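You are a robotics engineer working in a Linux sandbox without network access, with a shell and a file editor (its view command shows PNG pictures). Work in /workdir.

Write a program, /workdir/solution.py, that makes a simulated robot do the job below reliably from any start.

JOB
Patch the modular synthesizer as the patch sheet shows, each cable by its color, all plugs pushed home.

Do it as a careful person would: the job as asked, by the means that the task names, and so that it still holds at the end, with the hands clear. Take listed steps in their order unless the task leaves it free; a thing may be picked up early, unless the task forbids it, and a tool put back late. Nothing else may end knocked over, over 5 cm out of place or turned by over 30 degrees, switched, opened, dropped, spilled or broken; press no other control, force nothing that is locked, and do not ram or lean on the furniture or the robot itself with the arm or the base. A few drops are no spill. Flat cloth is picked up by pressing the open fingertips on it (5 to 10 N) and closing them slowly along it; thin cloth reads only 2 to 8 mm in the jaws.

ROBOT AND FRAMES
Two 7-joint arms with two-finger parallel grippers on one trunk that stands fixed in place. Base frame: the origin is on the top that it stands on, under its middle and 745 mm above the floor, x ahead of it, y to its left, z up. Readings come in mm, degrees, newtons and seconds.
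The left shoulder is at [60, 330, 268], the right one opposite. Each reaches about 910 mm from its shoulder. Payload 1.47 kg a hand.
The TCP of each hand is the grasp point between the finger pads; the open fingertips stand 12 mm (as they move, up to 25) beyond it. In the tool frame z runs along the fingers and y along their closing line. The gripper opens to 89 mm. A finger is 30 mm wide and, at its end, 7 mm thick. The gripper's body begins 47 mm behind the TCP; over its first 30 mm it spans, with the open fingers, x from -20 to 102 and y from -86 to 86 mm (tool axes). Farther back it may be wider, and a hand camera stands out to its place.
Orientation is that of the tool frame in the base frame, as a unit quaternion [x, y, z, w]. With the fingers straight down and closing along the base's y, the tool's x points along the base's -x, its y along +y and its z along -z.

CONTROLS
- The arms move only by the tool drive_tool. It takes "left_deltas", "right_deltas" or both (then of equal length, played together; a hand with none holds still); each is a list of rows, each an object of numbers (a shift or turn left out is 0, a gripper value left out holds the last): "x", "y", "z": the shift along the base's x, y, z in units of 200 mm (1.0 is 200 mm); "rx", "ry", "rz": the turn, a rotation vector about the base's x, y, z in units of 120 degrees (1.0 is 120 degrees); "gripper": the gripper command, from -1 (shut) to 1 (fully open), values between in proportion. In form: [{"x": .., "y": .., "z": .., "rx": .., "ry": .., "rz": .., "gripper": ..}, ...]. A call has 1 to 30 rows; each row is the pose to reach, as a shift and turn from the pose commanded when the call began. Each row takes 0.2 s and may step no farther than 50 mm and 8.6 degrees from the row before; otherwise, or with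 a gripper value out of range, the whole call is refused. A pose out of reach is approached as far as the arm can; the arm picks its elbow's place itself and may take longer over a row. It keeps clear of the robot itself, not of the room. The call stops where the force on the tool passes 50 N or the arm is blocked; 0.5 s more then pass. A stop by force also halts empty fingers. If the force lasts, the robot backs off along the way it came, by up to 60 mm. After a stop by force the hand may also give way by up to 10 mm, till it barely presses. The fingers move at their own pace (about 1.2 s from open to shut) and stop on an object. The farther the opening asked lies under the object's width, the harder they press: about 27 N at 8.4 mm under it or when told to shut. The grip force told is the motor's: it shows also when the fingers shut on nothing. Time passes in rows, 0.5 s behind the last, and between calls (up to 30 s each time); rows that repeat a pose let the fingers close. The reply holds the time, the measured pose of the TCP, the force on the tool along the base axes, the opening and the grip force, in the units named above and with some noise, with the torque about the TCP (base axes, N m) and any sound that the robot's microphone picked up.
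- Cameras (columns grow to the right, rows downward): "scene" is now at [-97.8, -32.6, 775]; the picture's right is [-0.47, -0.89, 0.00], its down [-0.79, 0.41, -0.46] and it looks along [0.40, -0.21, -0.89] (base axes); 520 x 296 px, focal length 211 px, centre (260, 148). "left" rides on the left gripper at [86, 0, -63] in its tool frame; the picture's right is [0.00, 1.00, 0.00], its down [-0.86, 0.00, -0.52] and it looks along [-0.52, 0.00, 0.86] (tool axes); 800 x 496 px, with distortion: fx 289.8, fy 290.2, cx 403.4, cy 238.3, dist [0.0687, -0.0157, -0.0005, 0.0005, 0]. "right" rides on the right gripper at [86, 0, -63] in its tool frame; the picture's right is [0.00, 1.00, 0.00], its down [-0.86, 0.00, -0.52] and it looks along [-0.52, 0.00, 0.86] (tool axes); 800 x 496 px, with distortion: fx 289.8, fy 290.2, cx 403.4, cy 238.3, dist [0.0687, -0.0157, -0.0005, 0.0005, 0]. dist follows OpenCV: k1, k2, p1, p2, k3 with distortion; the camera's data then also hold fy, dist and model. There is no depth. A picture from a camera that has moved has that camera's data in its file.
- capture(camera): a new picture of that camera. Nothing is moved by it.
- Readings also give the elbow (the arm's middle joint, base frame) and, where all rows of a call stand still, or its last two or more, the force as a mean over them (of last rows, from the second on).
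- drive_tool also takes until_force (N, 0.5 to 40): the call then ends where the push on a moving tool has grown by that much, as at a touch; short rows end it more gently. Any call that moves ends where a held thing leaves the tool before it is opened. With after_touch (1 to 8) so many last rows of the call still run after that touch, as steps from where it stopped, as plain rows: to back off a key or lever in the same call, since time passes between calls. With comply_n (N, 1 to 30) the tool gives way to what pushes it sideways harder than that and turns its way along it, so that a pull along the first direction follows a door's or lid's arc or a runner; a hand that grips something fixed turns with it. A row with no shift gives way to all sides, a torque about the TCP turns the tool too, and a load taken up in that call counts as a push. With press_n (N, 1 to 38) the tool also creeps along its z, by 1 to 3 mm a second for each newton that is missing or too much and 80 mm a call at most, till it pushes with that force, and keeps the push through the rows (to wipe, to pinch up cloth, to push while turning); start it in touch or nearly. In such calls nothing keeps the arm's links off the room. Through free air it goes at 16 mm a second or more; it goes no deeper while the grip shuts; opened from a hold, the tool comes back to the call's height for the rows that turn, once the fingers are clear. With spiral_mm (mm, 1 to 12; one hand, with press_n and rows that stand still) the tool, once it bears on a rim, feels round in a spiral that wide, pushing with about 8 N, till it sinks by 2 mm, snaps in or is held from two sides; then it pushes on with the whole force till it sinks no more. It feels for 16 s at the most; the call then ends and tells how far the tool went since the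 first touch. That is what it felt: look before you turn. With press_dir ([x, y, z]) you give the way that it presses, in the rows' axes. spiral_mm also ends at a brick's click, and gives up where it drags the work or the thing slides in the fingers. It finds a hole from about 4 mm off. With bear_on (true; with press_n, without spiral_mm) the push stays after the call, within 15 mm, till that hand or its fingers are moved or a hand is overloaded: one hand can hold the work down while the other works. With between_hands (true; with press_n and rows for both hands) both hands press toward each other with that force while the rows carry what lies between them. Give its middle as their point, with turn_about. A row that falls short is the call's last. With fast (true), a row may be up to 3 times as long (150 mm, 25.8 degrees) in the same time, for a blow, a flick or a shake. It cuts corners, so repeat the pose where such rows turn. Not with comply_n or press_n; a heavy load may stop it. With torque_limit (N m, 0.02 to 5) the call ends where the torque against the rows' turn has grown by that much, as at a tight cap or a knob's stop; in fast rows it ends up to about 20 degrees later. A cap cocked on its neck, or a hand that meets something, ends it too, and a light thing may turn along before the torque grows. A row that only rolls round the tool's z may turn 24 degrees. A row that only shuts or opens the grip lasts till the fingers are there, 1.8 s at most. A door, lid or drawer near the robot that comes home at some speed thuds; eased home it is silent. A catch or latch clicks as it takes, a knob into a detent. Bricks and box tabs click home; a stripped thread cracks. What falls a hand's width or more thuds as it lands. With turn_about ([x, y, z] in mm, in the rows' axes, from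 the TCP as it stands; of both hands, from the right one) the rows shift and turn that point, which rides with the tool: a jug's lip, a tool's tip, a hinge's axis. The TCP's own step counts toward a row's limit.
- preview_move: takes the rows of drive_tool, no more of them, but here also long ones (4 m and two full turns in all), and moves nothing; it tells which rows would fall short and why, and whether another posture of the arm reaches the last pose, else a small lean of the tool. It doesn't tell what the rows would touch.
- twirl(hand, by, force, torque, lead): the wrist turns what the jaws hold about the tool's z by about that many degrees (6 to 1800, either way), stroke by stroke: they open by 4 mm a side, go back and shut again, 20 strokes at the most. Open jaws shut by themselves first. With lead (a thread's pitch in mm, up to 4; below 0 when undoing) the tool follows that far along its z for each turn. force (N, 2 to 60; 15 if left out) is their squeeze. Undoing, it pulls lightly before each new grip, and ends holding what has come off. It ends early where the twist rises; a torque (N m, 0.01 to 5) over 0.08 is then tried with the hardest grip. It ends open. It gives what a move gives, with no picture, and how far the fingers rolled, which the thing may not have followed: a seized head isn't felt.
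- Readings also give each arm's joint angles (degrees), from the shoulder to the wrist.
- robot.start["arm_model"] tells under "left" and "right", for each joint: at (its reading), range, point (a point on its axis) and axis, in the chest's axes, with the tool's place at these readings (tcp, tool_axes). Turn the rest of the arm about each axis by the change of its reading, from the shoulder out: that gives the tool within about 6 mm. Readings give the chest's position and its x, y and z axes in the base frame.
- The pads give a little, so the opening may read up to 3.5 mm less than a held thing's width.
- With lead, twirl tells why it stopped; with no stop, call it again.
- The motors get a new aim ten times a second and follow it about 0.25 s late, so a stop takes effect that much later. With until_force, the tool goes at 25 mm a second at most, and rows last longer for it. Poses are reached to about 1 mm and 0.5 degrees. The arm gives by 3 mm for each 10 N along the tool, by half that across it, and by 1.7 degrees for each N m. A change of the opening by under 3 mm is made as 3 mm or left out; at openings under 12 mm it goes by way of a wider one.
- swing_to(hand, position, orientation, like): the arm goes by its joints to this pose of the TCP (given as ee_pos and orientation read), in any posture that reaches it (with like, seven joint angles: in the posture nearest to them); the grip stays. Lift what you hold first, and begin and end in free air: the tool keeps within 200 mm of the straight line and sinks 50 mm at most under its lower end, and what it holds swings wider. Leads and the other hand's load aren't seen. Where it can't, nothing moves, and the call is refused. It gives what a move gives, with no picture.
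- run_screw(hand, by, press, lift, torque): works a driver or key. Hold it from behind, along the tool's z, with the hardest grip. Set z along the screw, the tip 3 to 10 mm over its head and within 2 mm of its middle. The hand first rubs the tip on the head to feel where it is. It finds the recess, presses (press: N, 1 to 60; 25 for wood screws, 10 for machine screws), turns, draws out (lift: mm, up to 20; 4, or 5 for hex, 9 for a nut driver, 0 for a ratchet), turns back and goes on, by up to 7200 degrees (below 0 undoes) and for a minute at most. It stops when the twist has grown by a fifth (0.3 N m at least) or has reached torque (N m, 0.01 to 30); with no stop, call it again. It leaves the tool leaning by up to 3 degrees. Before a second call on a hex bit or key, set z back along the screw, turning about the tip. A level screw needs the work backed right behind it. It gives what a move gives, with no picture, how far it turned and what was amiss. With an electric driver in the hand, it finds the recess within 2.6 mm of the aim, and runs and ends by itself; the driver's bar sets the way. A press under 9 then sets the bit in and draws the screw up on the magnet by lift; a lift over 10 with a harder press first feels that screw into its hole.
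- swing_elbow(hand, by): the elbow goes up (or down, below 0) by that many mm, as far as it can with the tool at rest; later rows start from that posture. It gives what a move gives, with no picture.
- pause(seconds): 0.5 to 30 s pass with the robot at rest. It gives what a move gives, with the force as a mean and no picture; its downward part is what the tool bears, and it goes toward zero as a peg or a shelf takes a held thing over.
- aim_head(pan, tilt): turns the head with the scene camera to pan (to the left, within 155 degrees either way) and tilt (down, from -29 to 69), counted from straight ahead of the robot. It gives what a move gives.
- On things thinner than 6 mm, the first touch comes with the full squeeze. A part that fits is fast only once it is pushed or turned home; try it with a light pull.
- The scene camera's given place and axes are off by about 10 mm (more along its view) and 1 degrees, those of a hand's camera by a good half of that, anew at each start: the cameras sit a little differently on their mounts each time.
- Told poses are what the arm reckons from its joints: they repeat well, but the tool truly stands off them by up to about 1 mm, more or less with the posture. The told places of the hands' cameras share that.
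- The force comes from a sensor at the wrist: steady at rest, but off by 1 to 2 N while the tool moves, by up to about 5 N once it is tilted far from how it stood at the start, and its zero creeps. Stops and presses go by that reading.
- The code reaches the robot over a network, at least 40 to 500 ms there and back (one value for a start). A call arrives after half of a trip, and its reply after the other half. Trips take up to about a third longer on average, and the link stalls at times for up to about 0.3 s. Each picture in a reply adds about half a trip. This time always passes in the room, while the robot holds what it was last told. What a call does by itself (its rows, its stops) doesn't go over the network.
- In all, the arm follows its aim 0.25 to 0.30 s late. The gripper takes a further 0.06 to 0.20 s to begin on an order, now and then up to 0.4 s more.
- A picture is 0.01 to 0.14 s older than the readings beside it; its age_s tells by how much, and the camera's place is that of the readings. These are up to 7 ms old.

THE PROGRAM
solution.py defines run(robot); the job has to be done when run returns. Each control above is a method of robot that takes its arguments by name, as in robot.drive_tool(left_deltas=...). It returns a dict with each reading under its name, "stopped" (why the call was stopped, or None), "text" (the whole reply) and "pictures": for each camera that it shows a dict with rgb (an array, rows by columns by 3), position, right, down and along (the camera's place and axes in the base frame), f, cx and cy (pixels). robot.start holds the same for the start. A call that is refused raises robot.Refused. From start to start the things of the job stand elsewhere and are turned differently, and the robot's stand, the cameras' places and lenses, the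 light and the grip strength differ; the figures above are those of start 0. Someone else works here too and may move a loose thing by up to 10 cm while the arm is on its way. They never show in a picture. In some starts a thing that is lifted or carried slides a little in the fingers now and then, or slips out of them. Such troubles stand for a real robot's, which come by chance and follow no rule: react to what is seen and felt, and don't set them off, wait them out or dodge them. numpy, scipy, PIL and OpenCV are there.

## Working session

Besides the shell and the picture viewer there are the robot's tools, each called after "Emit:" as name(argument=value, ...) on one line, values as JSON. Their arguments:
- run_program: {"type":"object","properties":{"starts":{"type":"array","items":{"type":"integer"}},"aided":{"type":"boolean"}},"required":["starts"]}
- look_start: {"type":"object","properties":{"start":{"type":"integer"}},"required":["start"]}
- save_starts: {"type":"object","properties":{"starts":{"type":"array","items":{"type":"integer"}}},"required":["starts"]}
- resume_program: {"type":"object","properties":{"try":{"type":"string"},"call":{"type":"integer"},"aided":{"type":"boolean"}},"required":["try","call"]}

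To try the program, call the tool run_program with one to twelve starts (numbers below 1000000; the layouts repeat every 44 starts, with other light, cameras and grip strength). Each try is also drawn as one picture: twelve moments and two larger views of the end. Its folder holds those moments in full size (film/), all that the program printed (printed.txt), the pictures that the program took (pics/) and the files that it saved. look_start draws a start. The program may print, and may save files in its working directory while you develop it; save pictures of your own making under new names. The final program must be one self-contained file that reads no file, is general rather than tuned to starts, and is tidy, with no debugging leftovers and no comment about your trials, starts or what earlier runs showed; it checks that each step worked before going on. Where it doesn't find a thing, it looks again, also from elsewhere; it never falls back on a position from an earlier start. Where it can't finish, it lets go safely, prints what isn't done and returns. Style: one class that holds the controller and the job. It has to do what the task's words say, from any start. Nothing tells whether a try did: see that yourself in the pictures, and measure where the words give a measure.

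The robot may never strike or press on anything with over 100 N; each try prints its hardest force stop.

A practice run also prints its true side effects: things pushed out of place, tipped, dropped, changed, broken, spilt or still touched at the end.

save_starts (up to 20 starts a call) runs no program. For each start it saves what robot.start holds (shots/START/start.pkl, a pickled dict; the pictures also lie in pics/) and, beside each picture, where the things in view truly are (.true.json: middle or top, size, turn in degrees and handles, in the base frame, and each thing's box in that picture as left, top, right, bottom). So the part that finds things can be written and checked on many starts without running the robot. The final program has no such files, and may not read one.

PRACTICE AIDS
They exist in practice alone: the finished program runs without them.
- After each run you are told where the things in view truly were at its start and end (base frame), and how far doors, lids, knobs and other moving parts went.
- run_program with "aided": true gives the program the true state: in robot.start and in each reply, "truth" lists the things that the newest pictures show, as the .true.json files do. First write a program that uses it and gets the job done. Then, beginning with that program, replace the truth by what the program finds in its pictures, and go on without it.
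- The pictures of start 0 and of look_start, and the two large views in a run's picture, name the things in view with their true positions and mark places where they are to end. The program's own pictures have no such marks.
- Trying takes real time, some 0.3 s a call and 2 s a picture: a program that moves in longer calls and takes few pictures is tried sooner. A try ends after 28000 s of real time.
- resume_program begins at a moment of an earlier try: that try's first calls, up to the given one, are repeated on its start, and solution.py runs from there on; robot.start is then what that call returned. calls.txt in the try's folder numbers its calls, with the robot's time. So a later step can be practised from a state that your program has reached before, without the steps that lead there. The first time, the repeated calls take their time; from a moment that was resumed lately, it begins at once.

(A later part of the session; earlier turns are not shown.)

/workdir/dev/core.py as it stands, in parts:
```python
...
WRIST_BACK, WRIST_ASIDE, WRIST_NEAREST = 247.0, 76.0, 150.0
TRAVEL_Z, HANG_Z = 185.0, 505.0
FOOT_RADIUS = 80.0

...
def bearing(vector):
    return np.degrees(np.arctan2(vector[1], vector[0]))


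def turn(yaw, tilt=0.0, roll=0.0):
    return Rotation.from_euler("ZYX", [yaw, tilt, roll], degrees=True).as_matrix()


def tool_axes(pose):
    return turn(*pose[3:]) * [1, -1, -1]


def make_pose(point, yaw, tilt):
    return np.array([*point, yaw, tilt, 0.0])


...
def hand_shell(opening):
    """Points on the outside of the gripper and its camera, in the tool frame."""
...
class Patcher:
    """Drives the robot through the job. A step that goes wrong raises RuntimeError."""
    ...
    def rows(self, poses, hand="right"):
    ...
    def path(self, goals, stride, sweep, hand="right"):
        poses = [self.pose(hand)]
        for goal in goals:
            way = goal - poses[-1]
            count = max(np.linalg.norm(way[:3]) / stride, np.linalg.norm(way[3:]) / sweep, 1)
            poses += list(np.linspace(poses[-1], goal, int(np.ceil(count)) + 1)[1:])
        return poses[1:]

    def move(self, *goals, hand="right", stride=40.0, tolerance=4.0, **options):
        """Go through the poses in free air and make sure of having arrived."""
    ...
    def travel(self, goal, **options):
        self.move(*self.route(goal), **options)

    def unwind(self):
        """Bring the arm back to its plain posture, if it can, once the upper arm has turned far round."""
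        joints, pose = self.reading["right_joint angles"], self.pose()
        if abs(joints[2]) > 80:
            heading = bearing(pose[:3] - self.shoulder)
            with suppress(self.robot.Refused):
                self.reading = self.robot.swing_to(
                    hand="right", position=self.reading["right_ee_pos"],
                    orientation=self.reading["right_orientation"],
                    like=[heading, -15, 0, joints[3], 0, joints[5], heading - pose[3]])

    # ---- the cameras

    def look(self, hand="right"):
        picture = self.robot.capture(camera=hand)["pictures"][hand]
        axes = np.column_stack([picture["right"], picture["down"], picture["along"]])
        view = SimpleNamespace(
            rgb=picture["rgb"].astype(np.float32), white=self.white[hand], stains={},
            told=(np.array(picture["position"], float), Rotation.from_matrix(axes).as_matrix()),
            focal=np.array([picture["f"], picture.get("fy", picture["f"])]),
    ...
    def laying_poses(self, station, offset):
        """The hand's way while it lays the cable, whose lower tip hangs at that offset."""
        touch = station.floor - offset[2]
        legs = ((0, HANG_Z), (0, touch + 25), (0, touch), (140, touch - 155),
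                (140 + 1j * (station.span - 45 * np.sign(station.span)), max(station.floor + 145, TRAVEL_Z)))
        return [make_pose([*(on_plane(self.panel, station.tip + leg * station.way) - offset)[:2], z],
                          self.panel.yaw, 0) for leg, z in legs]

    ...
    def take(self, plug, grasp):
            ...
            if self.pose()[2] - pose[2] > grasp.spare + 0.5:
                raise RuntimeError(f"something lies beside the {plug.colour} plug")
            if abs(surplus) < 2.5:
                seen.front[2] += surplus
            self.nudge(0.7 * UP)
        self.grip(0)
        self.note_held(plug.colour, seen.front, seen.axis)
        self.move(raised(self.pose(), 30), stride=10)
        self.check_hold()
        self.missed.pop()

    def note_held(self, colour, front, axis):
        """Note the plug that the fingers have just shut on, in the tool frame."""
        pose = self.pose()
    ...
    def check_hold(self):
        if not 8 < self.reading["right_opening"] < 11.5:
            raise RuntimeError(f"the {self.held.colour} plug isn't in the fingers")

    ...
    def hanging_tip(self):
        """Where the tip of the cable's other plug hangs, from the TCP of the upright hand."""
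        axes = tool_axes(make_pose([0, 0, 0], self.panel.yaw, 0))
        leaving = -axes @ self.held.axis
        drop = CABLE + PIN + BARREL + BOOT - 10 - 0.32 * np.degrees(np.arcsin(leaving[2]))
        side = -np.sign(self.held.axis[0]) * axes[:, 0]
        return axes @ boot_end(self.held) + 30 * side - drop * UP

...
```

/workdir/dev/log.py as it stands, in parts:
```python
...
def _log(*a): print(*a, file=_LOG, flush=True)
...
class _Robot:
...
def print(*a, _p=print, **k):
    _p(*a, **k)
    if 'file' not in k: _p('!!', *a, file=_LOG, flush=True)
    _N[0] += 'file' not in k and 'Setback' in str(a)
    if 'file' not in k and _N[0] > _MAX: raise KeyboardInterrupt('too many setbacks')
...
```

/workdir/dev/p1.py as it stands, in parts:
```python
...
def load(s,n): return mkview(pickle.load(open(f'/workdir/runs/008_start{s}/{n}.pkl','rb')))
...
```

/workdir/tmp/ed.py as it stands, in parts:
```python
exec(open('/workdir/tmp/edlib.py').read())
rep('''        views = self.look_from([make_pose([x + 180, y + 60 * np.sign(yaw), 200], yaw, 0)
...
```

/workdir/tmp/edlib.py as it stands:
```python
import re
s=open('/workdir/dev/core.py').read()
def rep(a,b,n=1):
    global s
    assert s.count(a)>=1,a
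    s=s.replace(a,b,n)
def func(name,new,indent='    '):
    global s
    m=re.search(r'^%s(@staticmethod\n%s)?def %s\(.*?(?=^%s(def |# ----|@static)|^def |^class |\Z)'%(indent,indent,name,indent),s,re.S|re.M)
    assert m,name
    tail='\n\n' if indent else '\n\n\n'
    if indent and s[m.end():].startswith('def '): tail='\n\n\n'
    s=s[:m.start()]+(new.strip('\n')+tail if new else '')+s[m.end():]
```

```bash
mkdir -p /workdir/tmp; cd /workdir; cat > tmp/fk.py <<'E'
import pickle,glob,re,sys,numpy as np
from scipy.spatial.transform import Rotation as R
sys.path.insert(0,'/workdir/dev'); import core
np.set_printoptions(suppress=True,linewidth=200,precision=0)
s=pickle.load(open(sorted(glob.glob('/workdir/shots/*/start.pkl'))[0],'rb')); M=s['arm_model']['right']; chest=np.array(s['chest position'])
AT,AX,PT,RG=(np.array(M[k],float) for k in ('at','axis','point','range')); AX/=np.linalg.norm(AX,axis=1)[:,None]
def fk(q):
    Rm=np.eye(3); t=np.zeros(3); pts=[]
    for i in range(7):
        pts.append(Rm@PT[i]+t+chest)
        r=R.from_rotvec(AX[i]*(q[i]-AT[i]),degrees=True).as_matrix()
        t=Rm@(PT[i]-r@PT[i])+t; Rm=Rm@r
    return Rm@np.array(M['tcp'])+t+chest, Rm@np.array(M['tool_axes']).T, np.array(pts)
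shell=core.hand_shell(88.7)
def swing(a,b):
    p0=fk(a)[0]; out=[]
    for u in np.linspace(0,1,41):
        p,A,pts=fk(np.array(a)*(1-u)+u*np.array(b)); S=p+shell@A.T
        out.append((np.linalg.norm(p-p0),p[2]-p0[2],S[:,2].min()-p0[2],np.degrees(np.arccos(-A[2,2])),pts[3][2],pts[4][2]))
    o=np.array(out); return 'exc %.0f sink %.0f shell %.0f tilt %.0f elbowz %.0f wristz %.0f'%(o[:,0].max(),o[:,1].min(),o[:,2].min(),o[:,3].max(),o[:,4].min(),o[:,5].min())
def jac(q):
    p,A,pts=fk(q); J=np.zeros((6,7)); e=np.zeros(7)
    for i in range(7):
        d=np.array(q,float); d[i]+=0.01; p2,A2,pts2=fk(d)
        J[:3,i]=(p2-p)/0.01; J[3:,i]=R.from_matrix(A2@A.T).as_rotvec()*200/0.01; e[i]=(pts2[3][2]-pts[3][2])/0.01
    return J,e
def ik(q,p,A,n=30):
    q=np.array(q,float)
    for _ in range(n):
        p0,A0,_=fk(q); err=np.r_[p-p0,R.from_matrix(A@A0.T).as_rotvec()*200]
        if np.linalg.norm(err)<0.05: break
        J,_=jac(q); d=J.T@np.linalg.solve(J@J.T+0.01*np.eye(6),err); q+=d*min(1,5/abs(d).max())
    return q
def raise_elbow(q):
    q=np.array(q,float); p,A,_=fk(q)
    for _ in range(300):
        J,e=jac(q); n=np.linalg.svd(J)[2][-1]; g=n@e
        if abs(g)<0.02: break
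        q2=ik(q+np.sign(g)*n*2,p,A)
        if (q2<RG[:,0]).any() or (q2>RG[:,1]).any() or fk(q2)[2][3][2]<fk(q)[2][3][2]: break
        q=q2
    return q
def goto(q,p2,A2=None,n=30):
    p,A,_=fk(q); A2=A if A2 is None else A2; w=R.from_matrix(A2@A.T).as_rotvec()
    for u in np.linspace(0,1,n+1)[1:]: q=ik(q,p+(p2-p)*u,R.from_rotvec(w*u).as_matrix()@A)
    return q
def plain(q):
    p,A,_=fk(q); h=core.bearing(p-chest-PT[0]); yaw=core.bearing(A[:,0])
    return raise_elbow(ik([h,-15,0,q[3],0,70,h-yaw],p,A,100))
def recorded():
    for f in sorted(glob.glob('/workdir/runs/*/log.txt')):
        prev=None
        for l in open(f):
            m=re.search(r' q \[([^]]*)\]',l)
            if m:
                q=np.array(eval(m.group(1)),float)
                if "'like'" in l: yield f.split('/')[-2],prev,q
                prev=q
if __name__=='__main__':
    for n,a,b in recorded():
        if n=='031_start47': b=plain(a)
        print(n,a,b,swing(a,b))
E
python3 tmp/fk.py
```

```text
015_start0 [-52. -29. 108. 109.  30.  64.  43.] [ 64.  11.   1. 111.   0.  58.  65.] exc 148 sink -2 shell -27 tilt 16 elbowz 516 wristz 430
015_start2 [ 32. -28. -90. 118. -31.  66. -44.] [-49.   2. -18. 119.   1.  59. -67.] exc 80 sink 0 shell -25 tilt 8 elbowz 527 wristz 445
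017_start12 [ 33. -34. -80. 126. -38.  66. -28.] [-54.  -4.  -2. 129.  -1.  55. -56.] exc 78 sink -1 shell -27 tilt 9 elbowz 516 wristz 431
017_start12 [-47. -21. 105. 116.  23.  61.  47.] [ 58.   6.   5. 117.   0.  57.  64.] exc 92 sink 0 shell -26 tilt 10 elbowz 537 wristz 430
017_start12 [ 34. -36. -81. 125. -39.  68. -27.] [-55.  -3.  -2. 128.  -1.  55. -57.] exc 87 sink -1 shell -26 tilt 9 elbowz 510 wristz 430
017_start14 [-48. -27.  99. 116.  30.  64.  38.] [ 56.   6.   4. 117.   0.  57.  60.] exc 110 sink 0 shell -26 tilt 11 elbowz 525 wristz 429
017_start8 [-134.   80.  131.  134.  -52.  110.   11.] [-12. -38. -26. 140. -16.  76. -29.] exc 210 sink -188 shell -236 tilt 59 elbowz 353 wristz 277
018_start7 [-44. -57.  82. 115.  57.  82.  20.] [ 47.   4.  13. 120.  -1.  56.  61.] exc 162 sink -4 shell -29 tilt 15 elbowz 434 wristz 430
020_start10 [-125.  101.  126.  149.  -63.  118.   27.] [-82. -50.  41. 155.  32.  70. -66.] exc 204 sink -87 shell -135 tilt 65 elbowz 242 wristz 276
020_start11 [ 38.  -6. -93. 124.  -7.  57. -51.] [-11.   1. -45. 124.   0.  56. -56.] exc 11 sink -1 shell -27 tilt 1 elbowz 559 wristz 429
020_start11 [ 36.  -7. -91. 124.  -8.  56. -50.] [-29.   0. -27. 124.   0.  56. -56.] exc 16 sink 0 shell -25 tilt nan elbowz 559 wristz 432
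020_start11 [-40. -37.  91. 117.  40.  69.  33.] [ 62.   4.   1. 119.   0.  56.  62.] exc 133 sink 0 shell -26 tilt 14 elbowz 501 wristz 429
020_start11 [ 36. -13. -89. 124. -15.  57. -44.] [-43.   0. -13. 124.   0.  56. -56.] exc 34 sink 0 shell -25 tilt nan elbowz 554 wristz 431
020_start13 [ 39. -30. -84. 124. -34.  64. -29.] [-50.  -1.  -4. 125.  -1.  56. -54.] exc 80 sink 0 shell -25 tilt 9 elbowz 524 wristz 431
020_start13 [ 106.   27. -155.  133.   12.   72.  -55.] [-43. -24.  -1. 134.   0.  70. -44.] exc 152 sink -148 shell -192 tilt 25 elbowz 551 wristz 379
020_start13 [-36. -48.  81. 122.  50.  76.  23.] [ 56.  -1.   4. 126.   1.  56.  60.] exc 124 sink -3 shell -28 tilt 12 elbowz 470 wristz 429
021_start16 [152. -16. -88. 124. -18.  58.  74.] [ 68.   0.  -8. 125.   1.  55.  60.] exc 41 sink -3 shell -28 tilt 5 elbowz 550 wristz 428
021_start18 [-124.  100.  124.  144.  -67.  117.   22.] [ 12. -43. -46. 150. -32.  67. -12.] exc 220 sink -167 shell -231 tilt 73 elbowz 246 wristz 187
021_start21 [ 35. -37. -84. 122. -40.  68. -30.] [-52.   0.  -8. 125.   0.  56. -60.] exc 93 sink -7 shell -33 tilt 10 elbowz 505 wristz 428
023_start16 [ 33. -23. -84. 125. -27.  61. -37.] [-50.  -2.  -7. 126.   0.  55. -57.] exc 58 sink 0 shell -25 tilt 6 elbowz 540 wristz 431
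023_start16 [-44. -27.  98. 116.  30.  64.  41.] [ 60.   5.   3. 118.   0.  57.  63.] exc 105 sink 0 shell -26 tilt 11 elbowz 526 wristz 432
023_start16 [ 36. -32. -83. 124. -36.  65. -30.] [-53.  -1.  -4. 126.   0.  56. -57.] exc 80 sink -6 shell -31 tilt 9 elbowz 520 wristz 429
023_start22 [-48. -20. 106. 116.  23.  60.  47.] [ 62.   6.   1. 116.   0.  57.  64.] exc 95 sink 0 shell -26 tilt 11 elbowz 538 wristz 431
023_start22 [-25.  -9.  88. 122.  11.  59.  58.] [ 48.   0.  19. 122.   0.  58.  67.] exc 22 sink 0 shell -25 tilt nan elbowz 558 wristz 445
023_start24 [-47. -55.  85. 113.  56.  82.  21.] [ 58.   6.   1. 117.   0.  57.  59.] exc 193 sink 0 shell -25 tilt 18 elbowz 440 wristz 429
023_start24 [160. -46. -81. 119. -47.  76.  98.] [ 63.  -1.  -1. 123.   0.  58.  62.] exc 128 sink -1 shell -26 tilt nan elbowz 477 wristz 446
024_start24 [-48. -57.  84. 112.  57.  83.  20.] [ 58.   6.   2. 117.   0.  57.  60.] exc 198 sink 0 shell -25 tilt 19 elbowz 432 wristz 432
024_start24 [ 108.   35. -156.  138.   14.   75.  -56.] [-42. -31.   0. 139.  -1.  73. -42.] exc 176 sink -169 shell -217 tilt 33 elbowz 536 wristz 353
024_start24 [-27. -15.  85. 122.  17.  61.  49.] [ 50.  -1.  12. 122.   0.  59.  62.] exc 37 sink 0 shell -26 tilt 4 elbowz 552 wristz 448
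024_start28 [-43. -28.  94. 118.  32.  64.  37.] [ 56.   4.   3. 120.   0.  56.  60.] exc 98 sink -3 shell -28 tilt 11 elbowz 525 wristz 429
024_start30 [-41. -46.  87. 115.  48.  74.  28.] [ 61.   5.   2. 119.   0.  57.  63.] exc 153 sink -9 shell -35 tilt 16 elbowz 473 wristz 428
025_start53 [-54. -32. 105. 109.  34.  66.  38.] [ 60.  11.   2. 110.   0.  59.  62.] exc 160 sink 0 shell -25 tilt 16 elbowz 509 wristz 429
031_start47 [-126.  100.  123.  141.  -69.  118.   17.] [-44. -26.  -0. 149.   0.  57. -44.] exc 235 sink -149 shell -198 tilt 59 elbowz 245 wristz 223
031_start55 [ 33.  -7. -88. 124.  -8.  56. -50.] [-36.   0. -20. 125.   0.  55. -56.] exc 13 sink -7 shell -32 tilt nan elbowz 559 wristz 428/workdir/tmp/fk.py:19: RuntimeWarning: invalid value encountered in arccos
  out.append((np.linalg.norm(p-p0),p[2]-p0[2],S[:,2].min()-p0[2],np.degrees(np.arccos(-A[2,2])),pts[3][2],pts[4][2]))
```

```bash
cd /workdir; cat > tmp/fk2.py <<'E'
from fk import *
import warnings; warnings.simplefilter('ignore')
from multiprocessing import Pool
def job(x):
    n,a,b,rad,z,el=x
    p,A,_=fk(a); sh=chest+PT[0]; d=(p-sh)[:2]; d*=max(rad/np.linalg.norm(d),1) 
    q=goto(a,np.r_[p[:2],z],n=10); q=goto(q,np.r_[sh[:2]+d,z],n=10)
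    if el: q=raise_elbow(q)
    t=plain(q)
    return f'{n} {a} -> {q} {t} {swing(q,t)}'
rec=[r for r in recorded() if abs(r[1][1])>45 or abs(r[1][2])>120]
for rad,z,el in ((0,400,1),(450,400,0),(450,400,1)):
    print(rad,z,el)
    for l in Pool(4).map(job,[(*r,rad,z,el) for r in rec]): print(l)
E
cd tmp; python3 fk2.py; nproc
```

```text
0 400 1
017_start8 [-134.   80.  131.  134.  -52.  110.   11.] -> [-174.   39.  148.  116.  -19.   99.  -22.] [-45. -30.  -0. 117.   0.  94. -45.] exc 180 sink -177 shell -220 tilt 34 elbowz 524 wristz 470
018_start7 [-44. -57.  82. 115.  57.  82.  20.] -> [-56.  -3. 115.  87.   3.  91.  58.] [61.  1.  0. 87. -0. 91. 60.] exc 17 sink -0 shell -26 tilt 3 elbowz 559 wristz 646
020_start10 [-125.  101.  126.  149.  -63.  118.   27.] -> [-175.   42.  157.  120.  -16.  100.  -16.] [-36. -37.   0. 121.  -0.  97. -36.] exc 190 sink -188 shell -230 tilt 40 elbowz 517 wristz 450
020_start13 [ 106.   27. -155.  133.   12.   72.  -55.] -> [ 128.   23. -174.  111.    3.   92.  -47.] [-44. -22.  -0. 111.   0.  92. -44.] exc 147 sink -145 shell -186 tilt 22 elbowz 559 wristz 512
020_start13 [-36. -48.  81. 122.  50.  76.  23.] -> [23. -5. 36. 93.  4. 91. 57.] [61. -4. -0. 93.  1. 91. 60.] exc 2 sink -0 shell -25 tilt 1 elbowz 564 wristz 647
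021_start18 [-124.  100.  124.  144.  -67.  117.   22.] -> [-174.   38.  152.  117.  -16.   97.  -20.] [-39. -31.  -0. 117.   0.  94. -40.] exc 182 sink -180 shell -221 tilt 33 elbowz 528 wristz 468
023_start24 [-47. -55.  85. 113.  56.  82.  21.] -> [-83.  -5. 140.  84.   4.  93.  57.] [60.  4. -0. 84.  1. 93. 60.] exc 37 sink -0 shell -25 tilt 4 elbowz 556 wristz 648
023_start24 [160. -46. -81. 119. -47.  76.  98.] -> [115.  -4. -51.  91.  -3.  91.  65.] [62. -2. -0. 91.  0. 91. 63.] exc 4 sink -0 shell -25 tilt 1 elbowz 563 wristz 647
024_start24 [-48. -57.  84. 112.  57.  83.  20.] -> [-86.  -5. 143.  83.   3.  92.  57.] [59.  4.  0. 83. -0. 92. 59.] exc 41 sink -0 shell -25 tilt 5 elbowz 556 wristz 647
024_start24 [ 108.   35. -156.  138.   14.   75.  -56.] -> [ 131.   29. -175.  116.    2.   93.  -45.] [-42. -29.   0. 116.   0.  93. -42.] exc 172 sink -170 shell -215 tilt 29 elbowz 549 wristz 483
024_start30 [-41. -46.  87. 115.  48.  74.  28.] -> [-65.  -4. 126.  86.   3.  91.  60.] [63.  2.  0. 86. -1. 91. 62.] exc 24 sink -0 shell -26 tilt 3 elbowz 558 wristz 646
031_start47 [-126.  100.  123.  141.  -69.  118.   17.] -> [-174.   36.  148.  114.  -17.   97.  -24.] [-44. -28.  -0. 115.   0.  93. -44.] exc 171 sink -169 shell -211 tilt 31 elbowz 532 wristz 482
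450 400 0
017_start8 [-134.   80.  131.  134.  -52.  110.   11.] -> [-111.   56.  121.   88.  -53.  117.   -4.] [-45.  -4.  -0.  93.   0.  91. -45.] exc 161 sink -143 shell -179 tilt 27 elbowz 452 wristz 511
018_start7 [-44. -57.  82. 115.  57.  82.  20.] -> [-52. -44.  72.  84.  43. 106.  28.] [61.  1.  0. 87. -0. 91. 60.] exc 150 sink -0 shell -26 tilt 15 elbowz 492 wristz 646
020_start10 [-125.  101.  126.  149.  -63.  118.   27.] -> [-95.  64. 126.  86. -61. 125.   9.] [-36.  -3.   0.  92.  -0.  92. -36.] exc 175 sink -148 shell -181 tilt 31 elbowz 425 wristz 503
020_start13 [ 106.   27. -155.  133.   12.   72.  -55.] -> [ 104.    5. -150.   93.    3.   91.  -46.] [-44.  -4.  -0.  93.   0.  91. -44.] exc 34 sink -33 shell -61 tilt 4 elbowz 561 wristz 619
020_start13 [-36. -48.  81. 122.  50.  76.  23.] -> [-41. -37.  69.  90.  36. 103.  32.] [61. -4. -0. 93.  1. 91. 60.] exc 103 sink -0 shell -25 tilt 11 elbowz 513 wristz 647
021_start18 [-124.  100.  124.  144.  -67.  117.   22.] -> [-97.  66. 128.  87. -62. 125.   7.] [-39.  -4.  -0.  93.   1.  91. -40.] exc 184 sink -154 shell -189 tilt 31 elbowz 418 wristz 496
023_start24 [-47. -55.  85. 113.  56.  82.  21.] -> [-55. -42.  76.  81.  43. 108.  30.] [60.  4. -0. 84.  1. 93. 60.] exc 157 sink -0 shell -25 tilt 15 elbowz 496 wristz 648
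023_start24 [160. -46. -81. 119. -47.  76.  98.] -> [165. -36. -71.  89. -35. 102.  90.] [62. -2. -0. 91.  0. 91. 63.] exc 104 sink -0 shell -25 tilt 11 elbowz 515 wristz 647
024_start24 [-48. -57.  84. 112.  57.  83.  20.] -> [-57. -43.  75.  80.  44. 108.  29.] [59.  4.  0. 83. -0. 92. 59.] exc 166 sink -0 shell -25 tilt 16 elbowz 491 wristz 647
024_start24 [ 108.   35. -156.  138.   14.   75.  -56.] -> [ 105.    5. -149.   93.    2.   91.  -44.] [-42.  -4.   0.  93.   0.  91. -42.] exc 33 sink -32 shell -60 tilt 4 elbowz 561 wristz 620
024_start30 [-41. -46.  87. 115.  48.  74.  28.] -> [-47. -36.  78.  84.  35. 101.  36.] [63.  2.  0. 86. -1. 91. 62.] exc 127 sink -0 shell -26 tilt 13 elbowz 513 wristz 646
031_start47 [-126.  100.  123.  141.  -69.  118.   17.] -> [-101.   66.  128.   86.  -63.  126.    2.] [-44.  -4.  -0.  92.   0.  91. -44.] exc 183 sink -152 shell -189 tilt 32 elbowz 415 wristz 497
450 400 1
017_start8 [-134.   80.  131.  134.  -52.  110.   11.] -> [-175.    6.  133.   93.   -4.   91.  -42.] [-45.  -4.  -0.  93.   0.  91. -45.] exc 33 sink -32 shell -60 tilt 4 elbowz 561 wristz 619
018_start7 [-44. -57.  82. 115.  57.  82.  20.] -> [-56.  -3. 115.  87.   3.  91.  58.] [61.  1.  0. 87. -0. 91. 60.] exc 17 sink -0 shell -26 tilt 3 elbowz 559 wristz 646
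020_start10 [-125.  101.  126.  149.  -63.  118.   27.] -> [-171.    5.  137.   92.   -3.   92.  -34.] [-36.  -3.   0.  92.  -0.  92. -36.] exc 29 sink -28 shell -55 tilt 4 elbowz 561 wristz 624
020_start13 [ 106.   27. -155.  133.   12.   72.  -55.] -> [ 104.    5. -150.   93.    3.   91.  -46.] [-44.  -4.  -0.  93.   0.  91. -44.] exc 34 sink -33 shell -61 tilt 4 elbowz 561 wristz 619
020_start13 [-36. -48.  81. 122.  50.  76.  23.] -> [18. -5. 40. 93.  4. 91. 57.] [61. -4. -0. 93.  1. 91. 60.] exc 3 sink -0 shell -25 tilt 1 elbowz 563 wristz 647
021_start18 [-124.  100.  124.  144.  -67.  117.   22.] -> [-175.    5.  139.   93.   -3.   91.  -37.] [-39.  -4.  -0.  93.   1.  91. -40.] exc 35 sink -34 shell -62 tilt 4 elbowz 561 wristz 618
023_start24 [-47. -55.  85. 113.  56.  82.  21.] -> [-83.  -5. 140.  84.   4.  93.  57.] [60.  4. -0. 84.  1. 93. 60.] exc 37 sink -0 shell -25 tilt 4 elbowz 556 wristz 648
023_start24 [160. -46. -81. 119. -47.  76.  98.] -> [115.  -4. -51.  91.  -3.  91.  65.] [62. -2. -0. 91.  0. 91. 63.] exc 4 sink -0 shell -25 tilt 1 elbowz 563 wristz 647
024_start24 [-48. -57.  84. 112.  57.  83.  20.] -> [-86.  -5. 143.  83.   3.  92.  57.] [59.  4.  0. 83. -0. 92. 59.] exc 41 sink -0 shell -25 tilt 5 elbowz 556 wristz 647
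024_start24 [ 108.   35. -156.  138.   14.   75.  -56.] -> [ 105.    5. -149.   93.    2.   91.  -44.] [-42.  -4.   0.  93.   0.  91. -42.] exc 33 sink -32 shell -60 tilt 4 elbowz 561 wristz 620
024_start30 [-41. -46.  87. 115.  48.  74.  28.] -> [-65.  -4. 126.  86.   3.  91.  60.] [63.  2.  0. 86. -1. 91. 62.] exc 24 sink -0 shell -26 tilt 3 elbowz 558 wristz 646
031_start47 [-126.  100.  123.  141.  -69.  118.   17.] -> [-174.    5.  133.   92.   -3.   91.  -41.] [-44.  -4.  -0.  92.   0.  91. -44.] exc 32 sink -31 shell -59 tilt 4 elbowz 561 wristz 621
2
```

```bash
cd /workdir; cat > tmp/wound.py <<'E'
import glob,re,numpy as np
for f in sorted(glob.glob('/workdir/runs/0[123]*/log.txt')):
    step=''; worst=None; rows=[]
    for l in open(f):
        if l.startswith('>'): step=l.split()[1]
        m=re.search(r'#(\d+) t\d+ r\d+ \[([^]]*)\].* q \[([^]]*)\]',l)
        if m:
            q=eval(m.group(3)); p=list(map(float,m.group(2).split()))
            if step=='lay_out' and p[2]>470 and abs(q[2])>80: rows.append((m.group(1),[int(v) for v in p],q))
    for r in rows: print(f.split('/')[-2],*r)
E
python3 tmp/wound.py | awk '$1>"015"' | head -60; grep -h "Setback" runs/02[3-9]*/log.txt runs/03*/log.txt | sort | uniq -c | sort -rn
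```

```text
017_start8 443 [229, 86, 505] (9, 19, 82, 61, -21, 115, -97)
017_start8 444 [245, -462, 504] (-105, 62, 156, 94, -35, 141, -3)
017_start8 445 [248, -613, 505] (-114, 59, 145, 80, -53, 141, 2)
020_start10 592 [241, -379, 499] (-90, 64, 160, 100, -29, 138, 12)
020_start10 593 [247, -576, 504] (-106, 64, 151, 82, -52, 147, 16)
021_start18 517 [261, -413, 504] (-98, 61, 156, 96, -32, 138, -4)
021_start18 518 [272, -610, 505] (-110, 58, 142, 78, -54, 140, 0)
031_start47 515 [230, 70, 504] (2, 28, 102, 64, -32, 119, -89)
031_start47 516 [234, -465, 504] (-97, 66, 160, 93, -36, 146, 1)
031_start47 517 [238, -635, 504] (-108, 63, 148, 75, -61, 148, 2)
      3 !! Setback: the plug in FILTER IN isn't home.
      2 !! Setback: the right hand didn't get there (out of reach).
      2 !! Setback: the plug in CLOCK GATE isn't home.
      2 !! Setback: the pin doesn't find CLOCK GATE.
      2 !! Setback: the blue cable hung against the arm.
      1 !! Setback: there is no plug in CLOCK GATE.
      1 !! Setback: the yellow plug may have turned in the fingers.
      1 !! Setback: the right hand didn't get there (stopped in row 5 (right hand): the force on the tool changed by as much as was asked; the commanded pose now lies on the row's line, as far along as the tool got).
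      1 !! Setback: the right hand didn't get there (stopped in row 16 (right hand): the force on the tool changed by as much as was asked; the commanded pose now lies on the row's line, as far along as the tool got).
      1 !! Setback: the plug in AMPLIFIER LEVEL isn't home.
      1 !! Setback: the pink plug may have turned in the fingers.
      1 !! Setback: something lies beside the pink plug.
```

```bash
cd /workdir; cat > tmp/fk3.py <<'E'
from fk import *
import warnings; warnings.simplefilter('ignore')
def trav(q,goal):
    p,A,_=fk(q); y0=core.bearing(A[:,0]); y0+=360*(y0<-90)
    a=np.r_[p,y0,0,0]; out=[]
    for u in np.linspace(0,1,41)[1:]:
        pose=a+(np.array(goal)-a)*u; q=ik(q,pose[:3],core.tool_axes(pose)); out.append(q)
    return out[19],out[29],out[-1]
for q,g in (([2,28,102,64,-32,119,-89],[238,-635,505,-2,0,0]),([9,19,82,61,-21,115,-97],[248,-613,505,0,0,0])):
    print(*trav(q,g)); r=raise_elbow(q); print(r); print(*trav(r,g))
E
cd tmp; python3 fk3.py
```

```text
[-77.  58. 159. 100. -25. 133. -14.] [-98.  65. 159.  94. -35. 145.  -0.] [-108.   63.  149.   76.  -61.  148.    2.]
[  21.    4.   50.   66.   -4.  111. -109.]
[ -7. -43.   8. 104.   6. 119. -86.] [-23. -37.  -6. 101.  -4. 116. -72.] [-36. -15. -18.  85.  -5. 110. -53.]
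[-83.  53. 158. 100. -23. 129. -20.] [-104.   62.  157.   96.  -32.  139.   -6.] [-114.   59.  145.   80.  -53.  141.    0.]
[  45.    7.   27.   62.   -4.  112. -109.]
[ 18. -41.   1. 103.   1. 118. -71.] [  2. -40. -14. 101. -10. 118. -58.] [ -9. -21. -32.  86. -12. 111. -44.]
```

```bash
cd /workdir; cat > tmp/e13.py <<'E'
exec(open('/workdir/tmp/edlib.py').read())
rep("TRAVEL_Z, HANG_Z = 185.0, 505.0\nFOOT_RADIUS = 80.0", "TRAVEL_Z, SWING_Z, HANG_Z = 185.0, 420.0, 505.0\nFOOT_RADIUS, UPRIGHT_REACH = 80.0, 470.0")
a=s.index("    def unwind(self):"); b=s.index("    # ---- the cameras")
s=s[:a]+'''    def raise_elbow(self):
        with suppress(self.robot.Refused):
            self.reading = self.robot.swing_elbow(hand="right", by=300)

    def unwind(self):
        """Bring the arm back to its plain posture, if it can, once the upper arm has turned far round.

        That is done high up and with the upper arm upright, where the hand strays least.
        """
        if abs(self.reading["right_joint angles"][2]) < 80:
            return
        pose = self.pose()
        heading = bearing(pose[:3] - self.shoulder)
        above, out = (make_pose([*point[:2], SWING_Z], pose[3], 0)
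                      for point in (pose, self.shoulder + UPRIGHT_REACH * turn(heading)[:, 0]))
        self.move(above, out, tolerance=30)
        self.raise_elbow()
        joints = self.reading["right_joint angles"]
        if abs(joints[1]) < 15:
            with suppress(self.robot.Refused):
                self.reading = self.robot.swing_to(
                    hand="right", position=self.reading["right_ee_pos"],
                    orientation=self.reading["right_orientation"],
                    like=[heading, 0, 0, joints[3], 0, joints[5], heading - pose[3]])
        self.move(above, pose, tolerance=15)

'''+s[b:]
rep('''        self.check_hold()
        over, near, *poses = self.laying_poses(station, self.hanging_tip())
        self.move(over, stride=25, tolerance=40)
        self.unwind()
''','''        self.raise_elbow()
        self.check_hold()
        over, near, *poses = self.laying_poses(station, self.hanging_tip())
        self.move(over, stride=25, tolerance=40)
''')
open('/workdir/dev/core.py','w').write(s)
E
python3 tmp/e13.py; diff dev/core_v12.py dev/core.py | head -80
cat > tmp/body_unw.py <<'E'

def run(robot):
    p = Patcher(_Robot(robot))
    P = make_pose
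    p.move(P([*p.pose("left")[:2], 380], -180, 0), hand="left")
    p.move(P([330, 400, 400], -100, 0), hand="left", tolerance=40)
    p.travel(P([275, -400, 230], -90, 0)); p.move(P([300, -300, 230], 0, 0))
    def wind(elbow):
        p.travel(P([308, -8, 215], 0, 0)); p.travel(P([275, 56, 230], 0, 0)); p.travel(P([312, 121, 215], 0, 0))
        p.travel(P([233, 104, 130], 179, -60))
        p.move(P([233, 104, 185], 179, -60), P([230, 70, 505], 179, 0), tolerance=40)
        if elbow:
            _log('> elbow'); p.raise_elbow(); _log(p.reading['text'][:400])
        p.move(P([238, -635, 505], 0, 0), stride=25, tolerance=40)
        p.move(P([380, -520, 200], 0, 0), tolerance=15)
        p.travel(P([292, -553, 185], 0, 0), tolerance=15)
        _log('> unwind'); p.unwind()
    wind(False); wind(True)
    _log('> elbow at top'); p.raise_elbow(); p.raise_elbow(); _log(p.reading['text'][:400])
    for k in range(3):
        for goal in ([280, -760, 185], [290, -300, 185], [280, 130, 185], [300, -300, 270]):
            p.travel(P(goal, 0, 0), tolerance=15); p.unwind()
            if goal[1] == 130: p.travel(P([233, 104, 130], 179, -60)); p.travel(P(goal, 0, 0)); _log('> unwind'); p.unwind()
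            if goal[1] == -760: p.travel(P([233, -740, 130], -170, -60)); p.travel(P(goal, 0, 0)); _log('> unwind'); p.unwind()
E
cat dev/core.py dev/log.py tmp/body_unw.py > solution.py
```

```text
53,54c53,54
< TRAVEL_Z, HANG_Z = 185.0, 505.0
< FOOT_RADIUS = 80.0
---
> TRAVEL_Z, SWING_Z, HANG_Z = 185.0, 420.0, 505.0
> FOOT_RADIUS, UPRIGHT_REACH = 80.0, 470.0
562a563,566
>     def raise_elbow(self):
>         with suppress(self.robot.Refused):
>             self.reading = self.robot.swing_elbow(hand="right", by=300)
> 
564,567c568,581
<         """Bring the arm back to its plain posture, if it can, once the upper arm has turned far round."""
<         joints, pose = self.reading["right_joint angles"], self.pose()
<         if abs(joints[2]) > 80:
<             heading = bearing(pose[:3] - self.shoulder)
---
>         """Bring the arm back to its plain posture, if it can, once the upper arm has turned far round.
> 
>         That is done high up and with the upper arm upright, where the hand strays least.
>         """
>         if abs(self.reading["right_joint angles"][2]) < 80:
>             return
>         pose = self.pose()
>         heading = bearing(pose[:3] - self.shoulder)
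>         above, out = (make_pose([*point[:2], SWING_Z], pose[3], 0)
>                       for point in (pose, self.shoulder + UPRIGHT_REACH * turn(heading)[:, 0]))
>         self.move(above, out, tolerance=30)
>         self.raise_elbow()
>         joints = self.reading["right_joint angles"]
>         if abs(joints[1]) < 15:
572c586,587
<                     like=[heading, -15, 0, joints[3], 0, joints[5], heading - pose[3]])
---
>                     like=[heading, 0, 0, joints[3], 0, joints[5], heading - pose[3]])
>         self.move(above, pose, tolerance=15)
1045a1061
>         self.raise_elbow()
1049d1064
<         self.unwind()
```

Emit:
run_program(starts=[0], aided=true)

```text
start 0: the program ran to its end; ended at 287 s after 92 calls; force stops 0; side effects: none; picture: runs/032_start0/film.png
truly, at the start (base frame, mm): red synth cable middle [294.0, 29.0, 11.0]; yellow synth cable middle [311.0, -563.0, 11.0]; yellow synth plug middle [201.0, -549.0, 14.0], turned -88.0 degrees; yellow synth plug middle [202.0, -583.0, 14.0], turned -88.0 degrees; green synth cable middle [292.0, 97.0, 11.0]; green synth plug middle [182.0, 111.0, 14.0], turned -88.0 degrees; blue synth cable middle [312.0, -631.0, 11.0]; blue synth plug middle [203.0, -617.0, 14.0], turned -88.0 degrees; blue synth plug middle [204.0, -651.0, 14.0], turned -88.0 degrees; pink synth cable middle [296.0, -39.0, 11.0]; patch sheet middle [563.0, -238.0, 133.0], turned -84.0 degrees; synth kit board middle [282.0, -269.0, 5.0], turned -88.0 degrees
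truly, at the end (base frame, mm): red synth cable middle [294.0, 29.0, 11.0]; red synth plug middle [184.0, 43.0, 14.0], turned -88.0 degrees; red synth plug middle [185.0, 9.0, 14.0], turned -88.0 degrees; yellow synth cable middle [311.0, -563.0, 11.0]; yellow synth plug middle [201.0, -549.0, 14.0], turned -88.0 degrees; yellow synth plug middle [202.0, -583.0, 14.0], turned -88.0 degrees; green synth cable middle [292.0, 97.0, 11.0]; green synth plug middle [182.0, 111.0, 14.0], turned -88.0 degrees; green synth plug middle [183.0, 77.0, 14.0], turned -88.0 degrees; blue synth cable middle [312.0, -631.0, 11.0]; blue synth plug middle [203.0, -617.0, 14.0], turned -88.0 degrees; blue synth plug middle [204.0, -651.0, 14.0], turned -88.0 degrees; pink synth cable middle [296.0, -39.0, 11.0]; pink synth plug middle [186.0, -25.0, 14.0], turned -88.0 degrees; pink synth plug middle [187.0, -59.0, 14.0], turned -88.0 degrees; modular synthesizer middle [258.0, -302.0, 38.0], turned -88.0 degrees
truly, parts that move: piano seventh octave a key slides from 0 (shut) to 10 (open) mm: -0 at the start, -0 to -0 on the way, -0 at the end; piano seventh octave g key slides from 0 (shut) to 10 (open) mm: -0 at the start, -0 to -0 on the way, -0 at the end; piano seventh octave g sharp key slides from 0 (shut) to 10 (open) mm: -0 at the start, -0 to -0 on the way, -0 at the end; piano seventh octave f sharp key slides from 0 (shut) to 10 (open) mm: -0 at the start, -0 to -0 on the way, -0 at the end; piano seventh octave f key slides from 0 (shut) to 10 (open) mm: -0 at the start, -0 to -0 on the way, -0 at the end; piano seventh octave e key slides from 0 (shut) to 10 (open) mm: -0 at the start, -0 to -0 on the way, -0 at the end
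```

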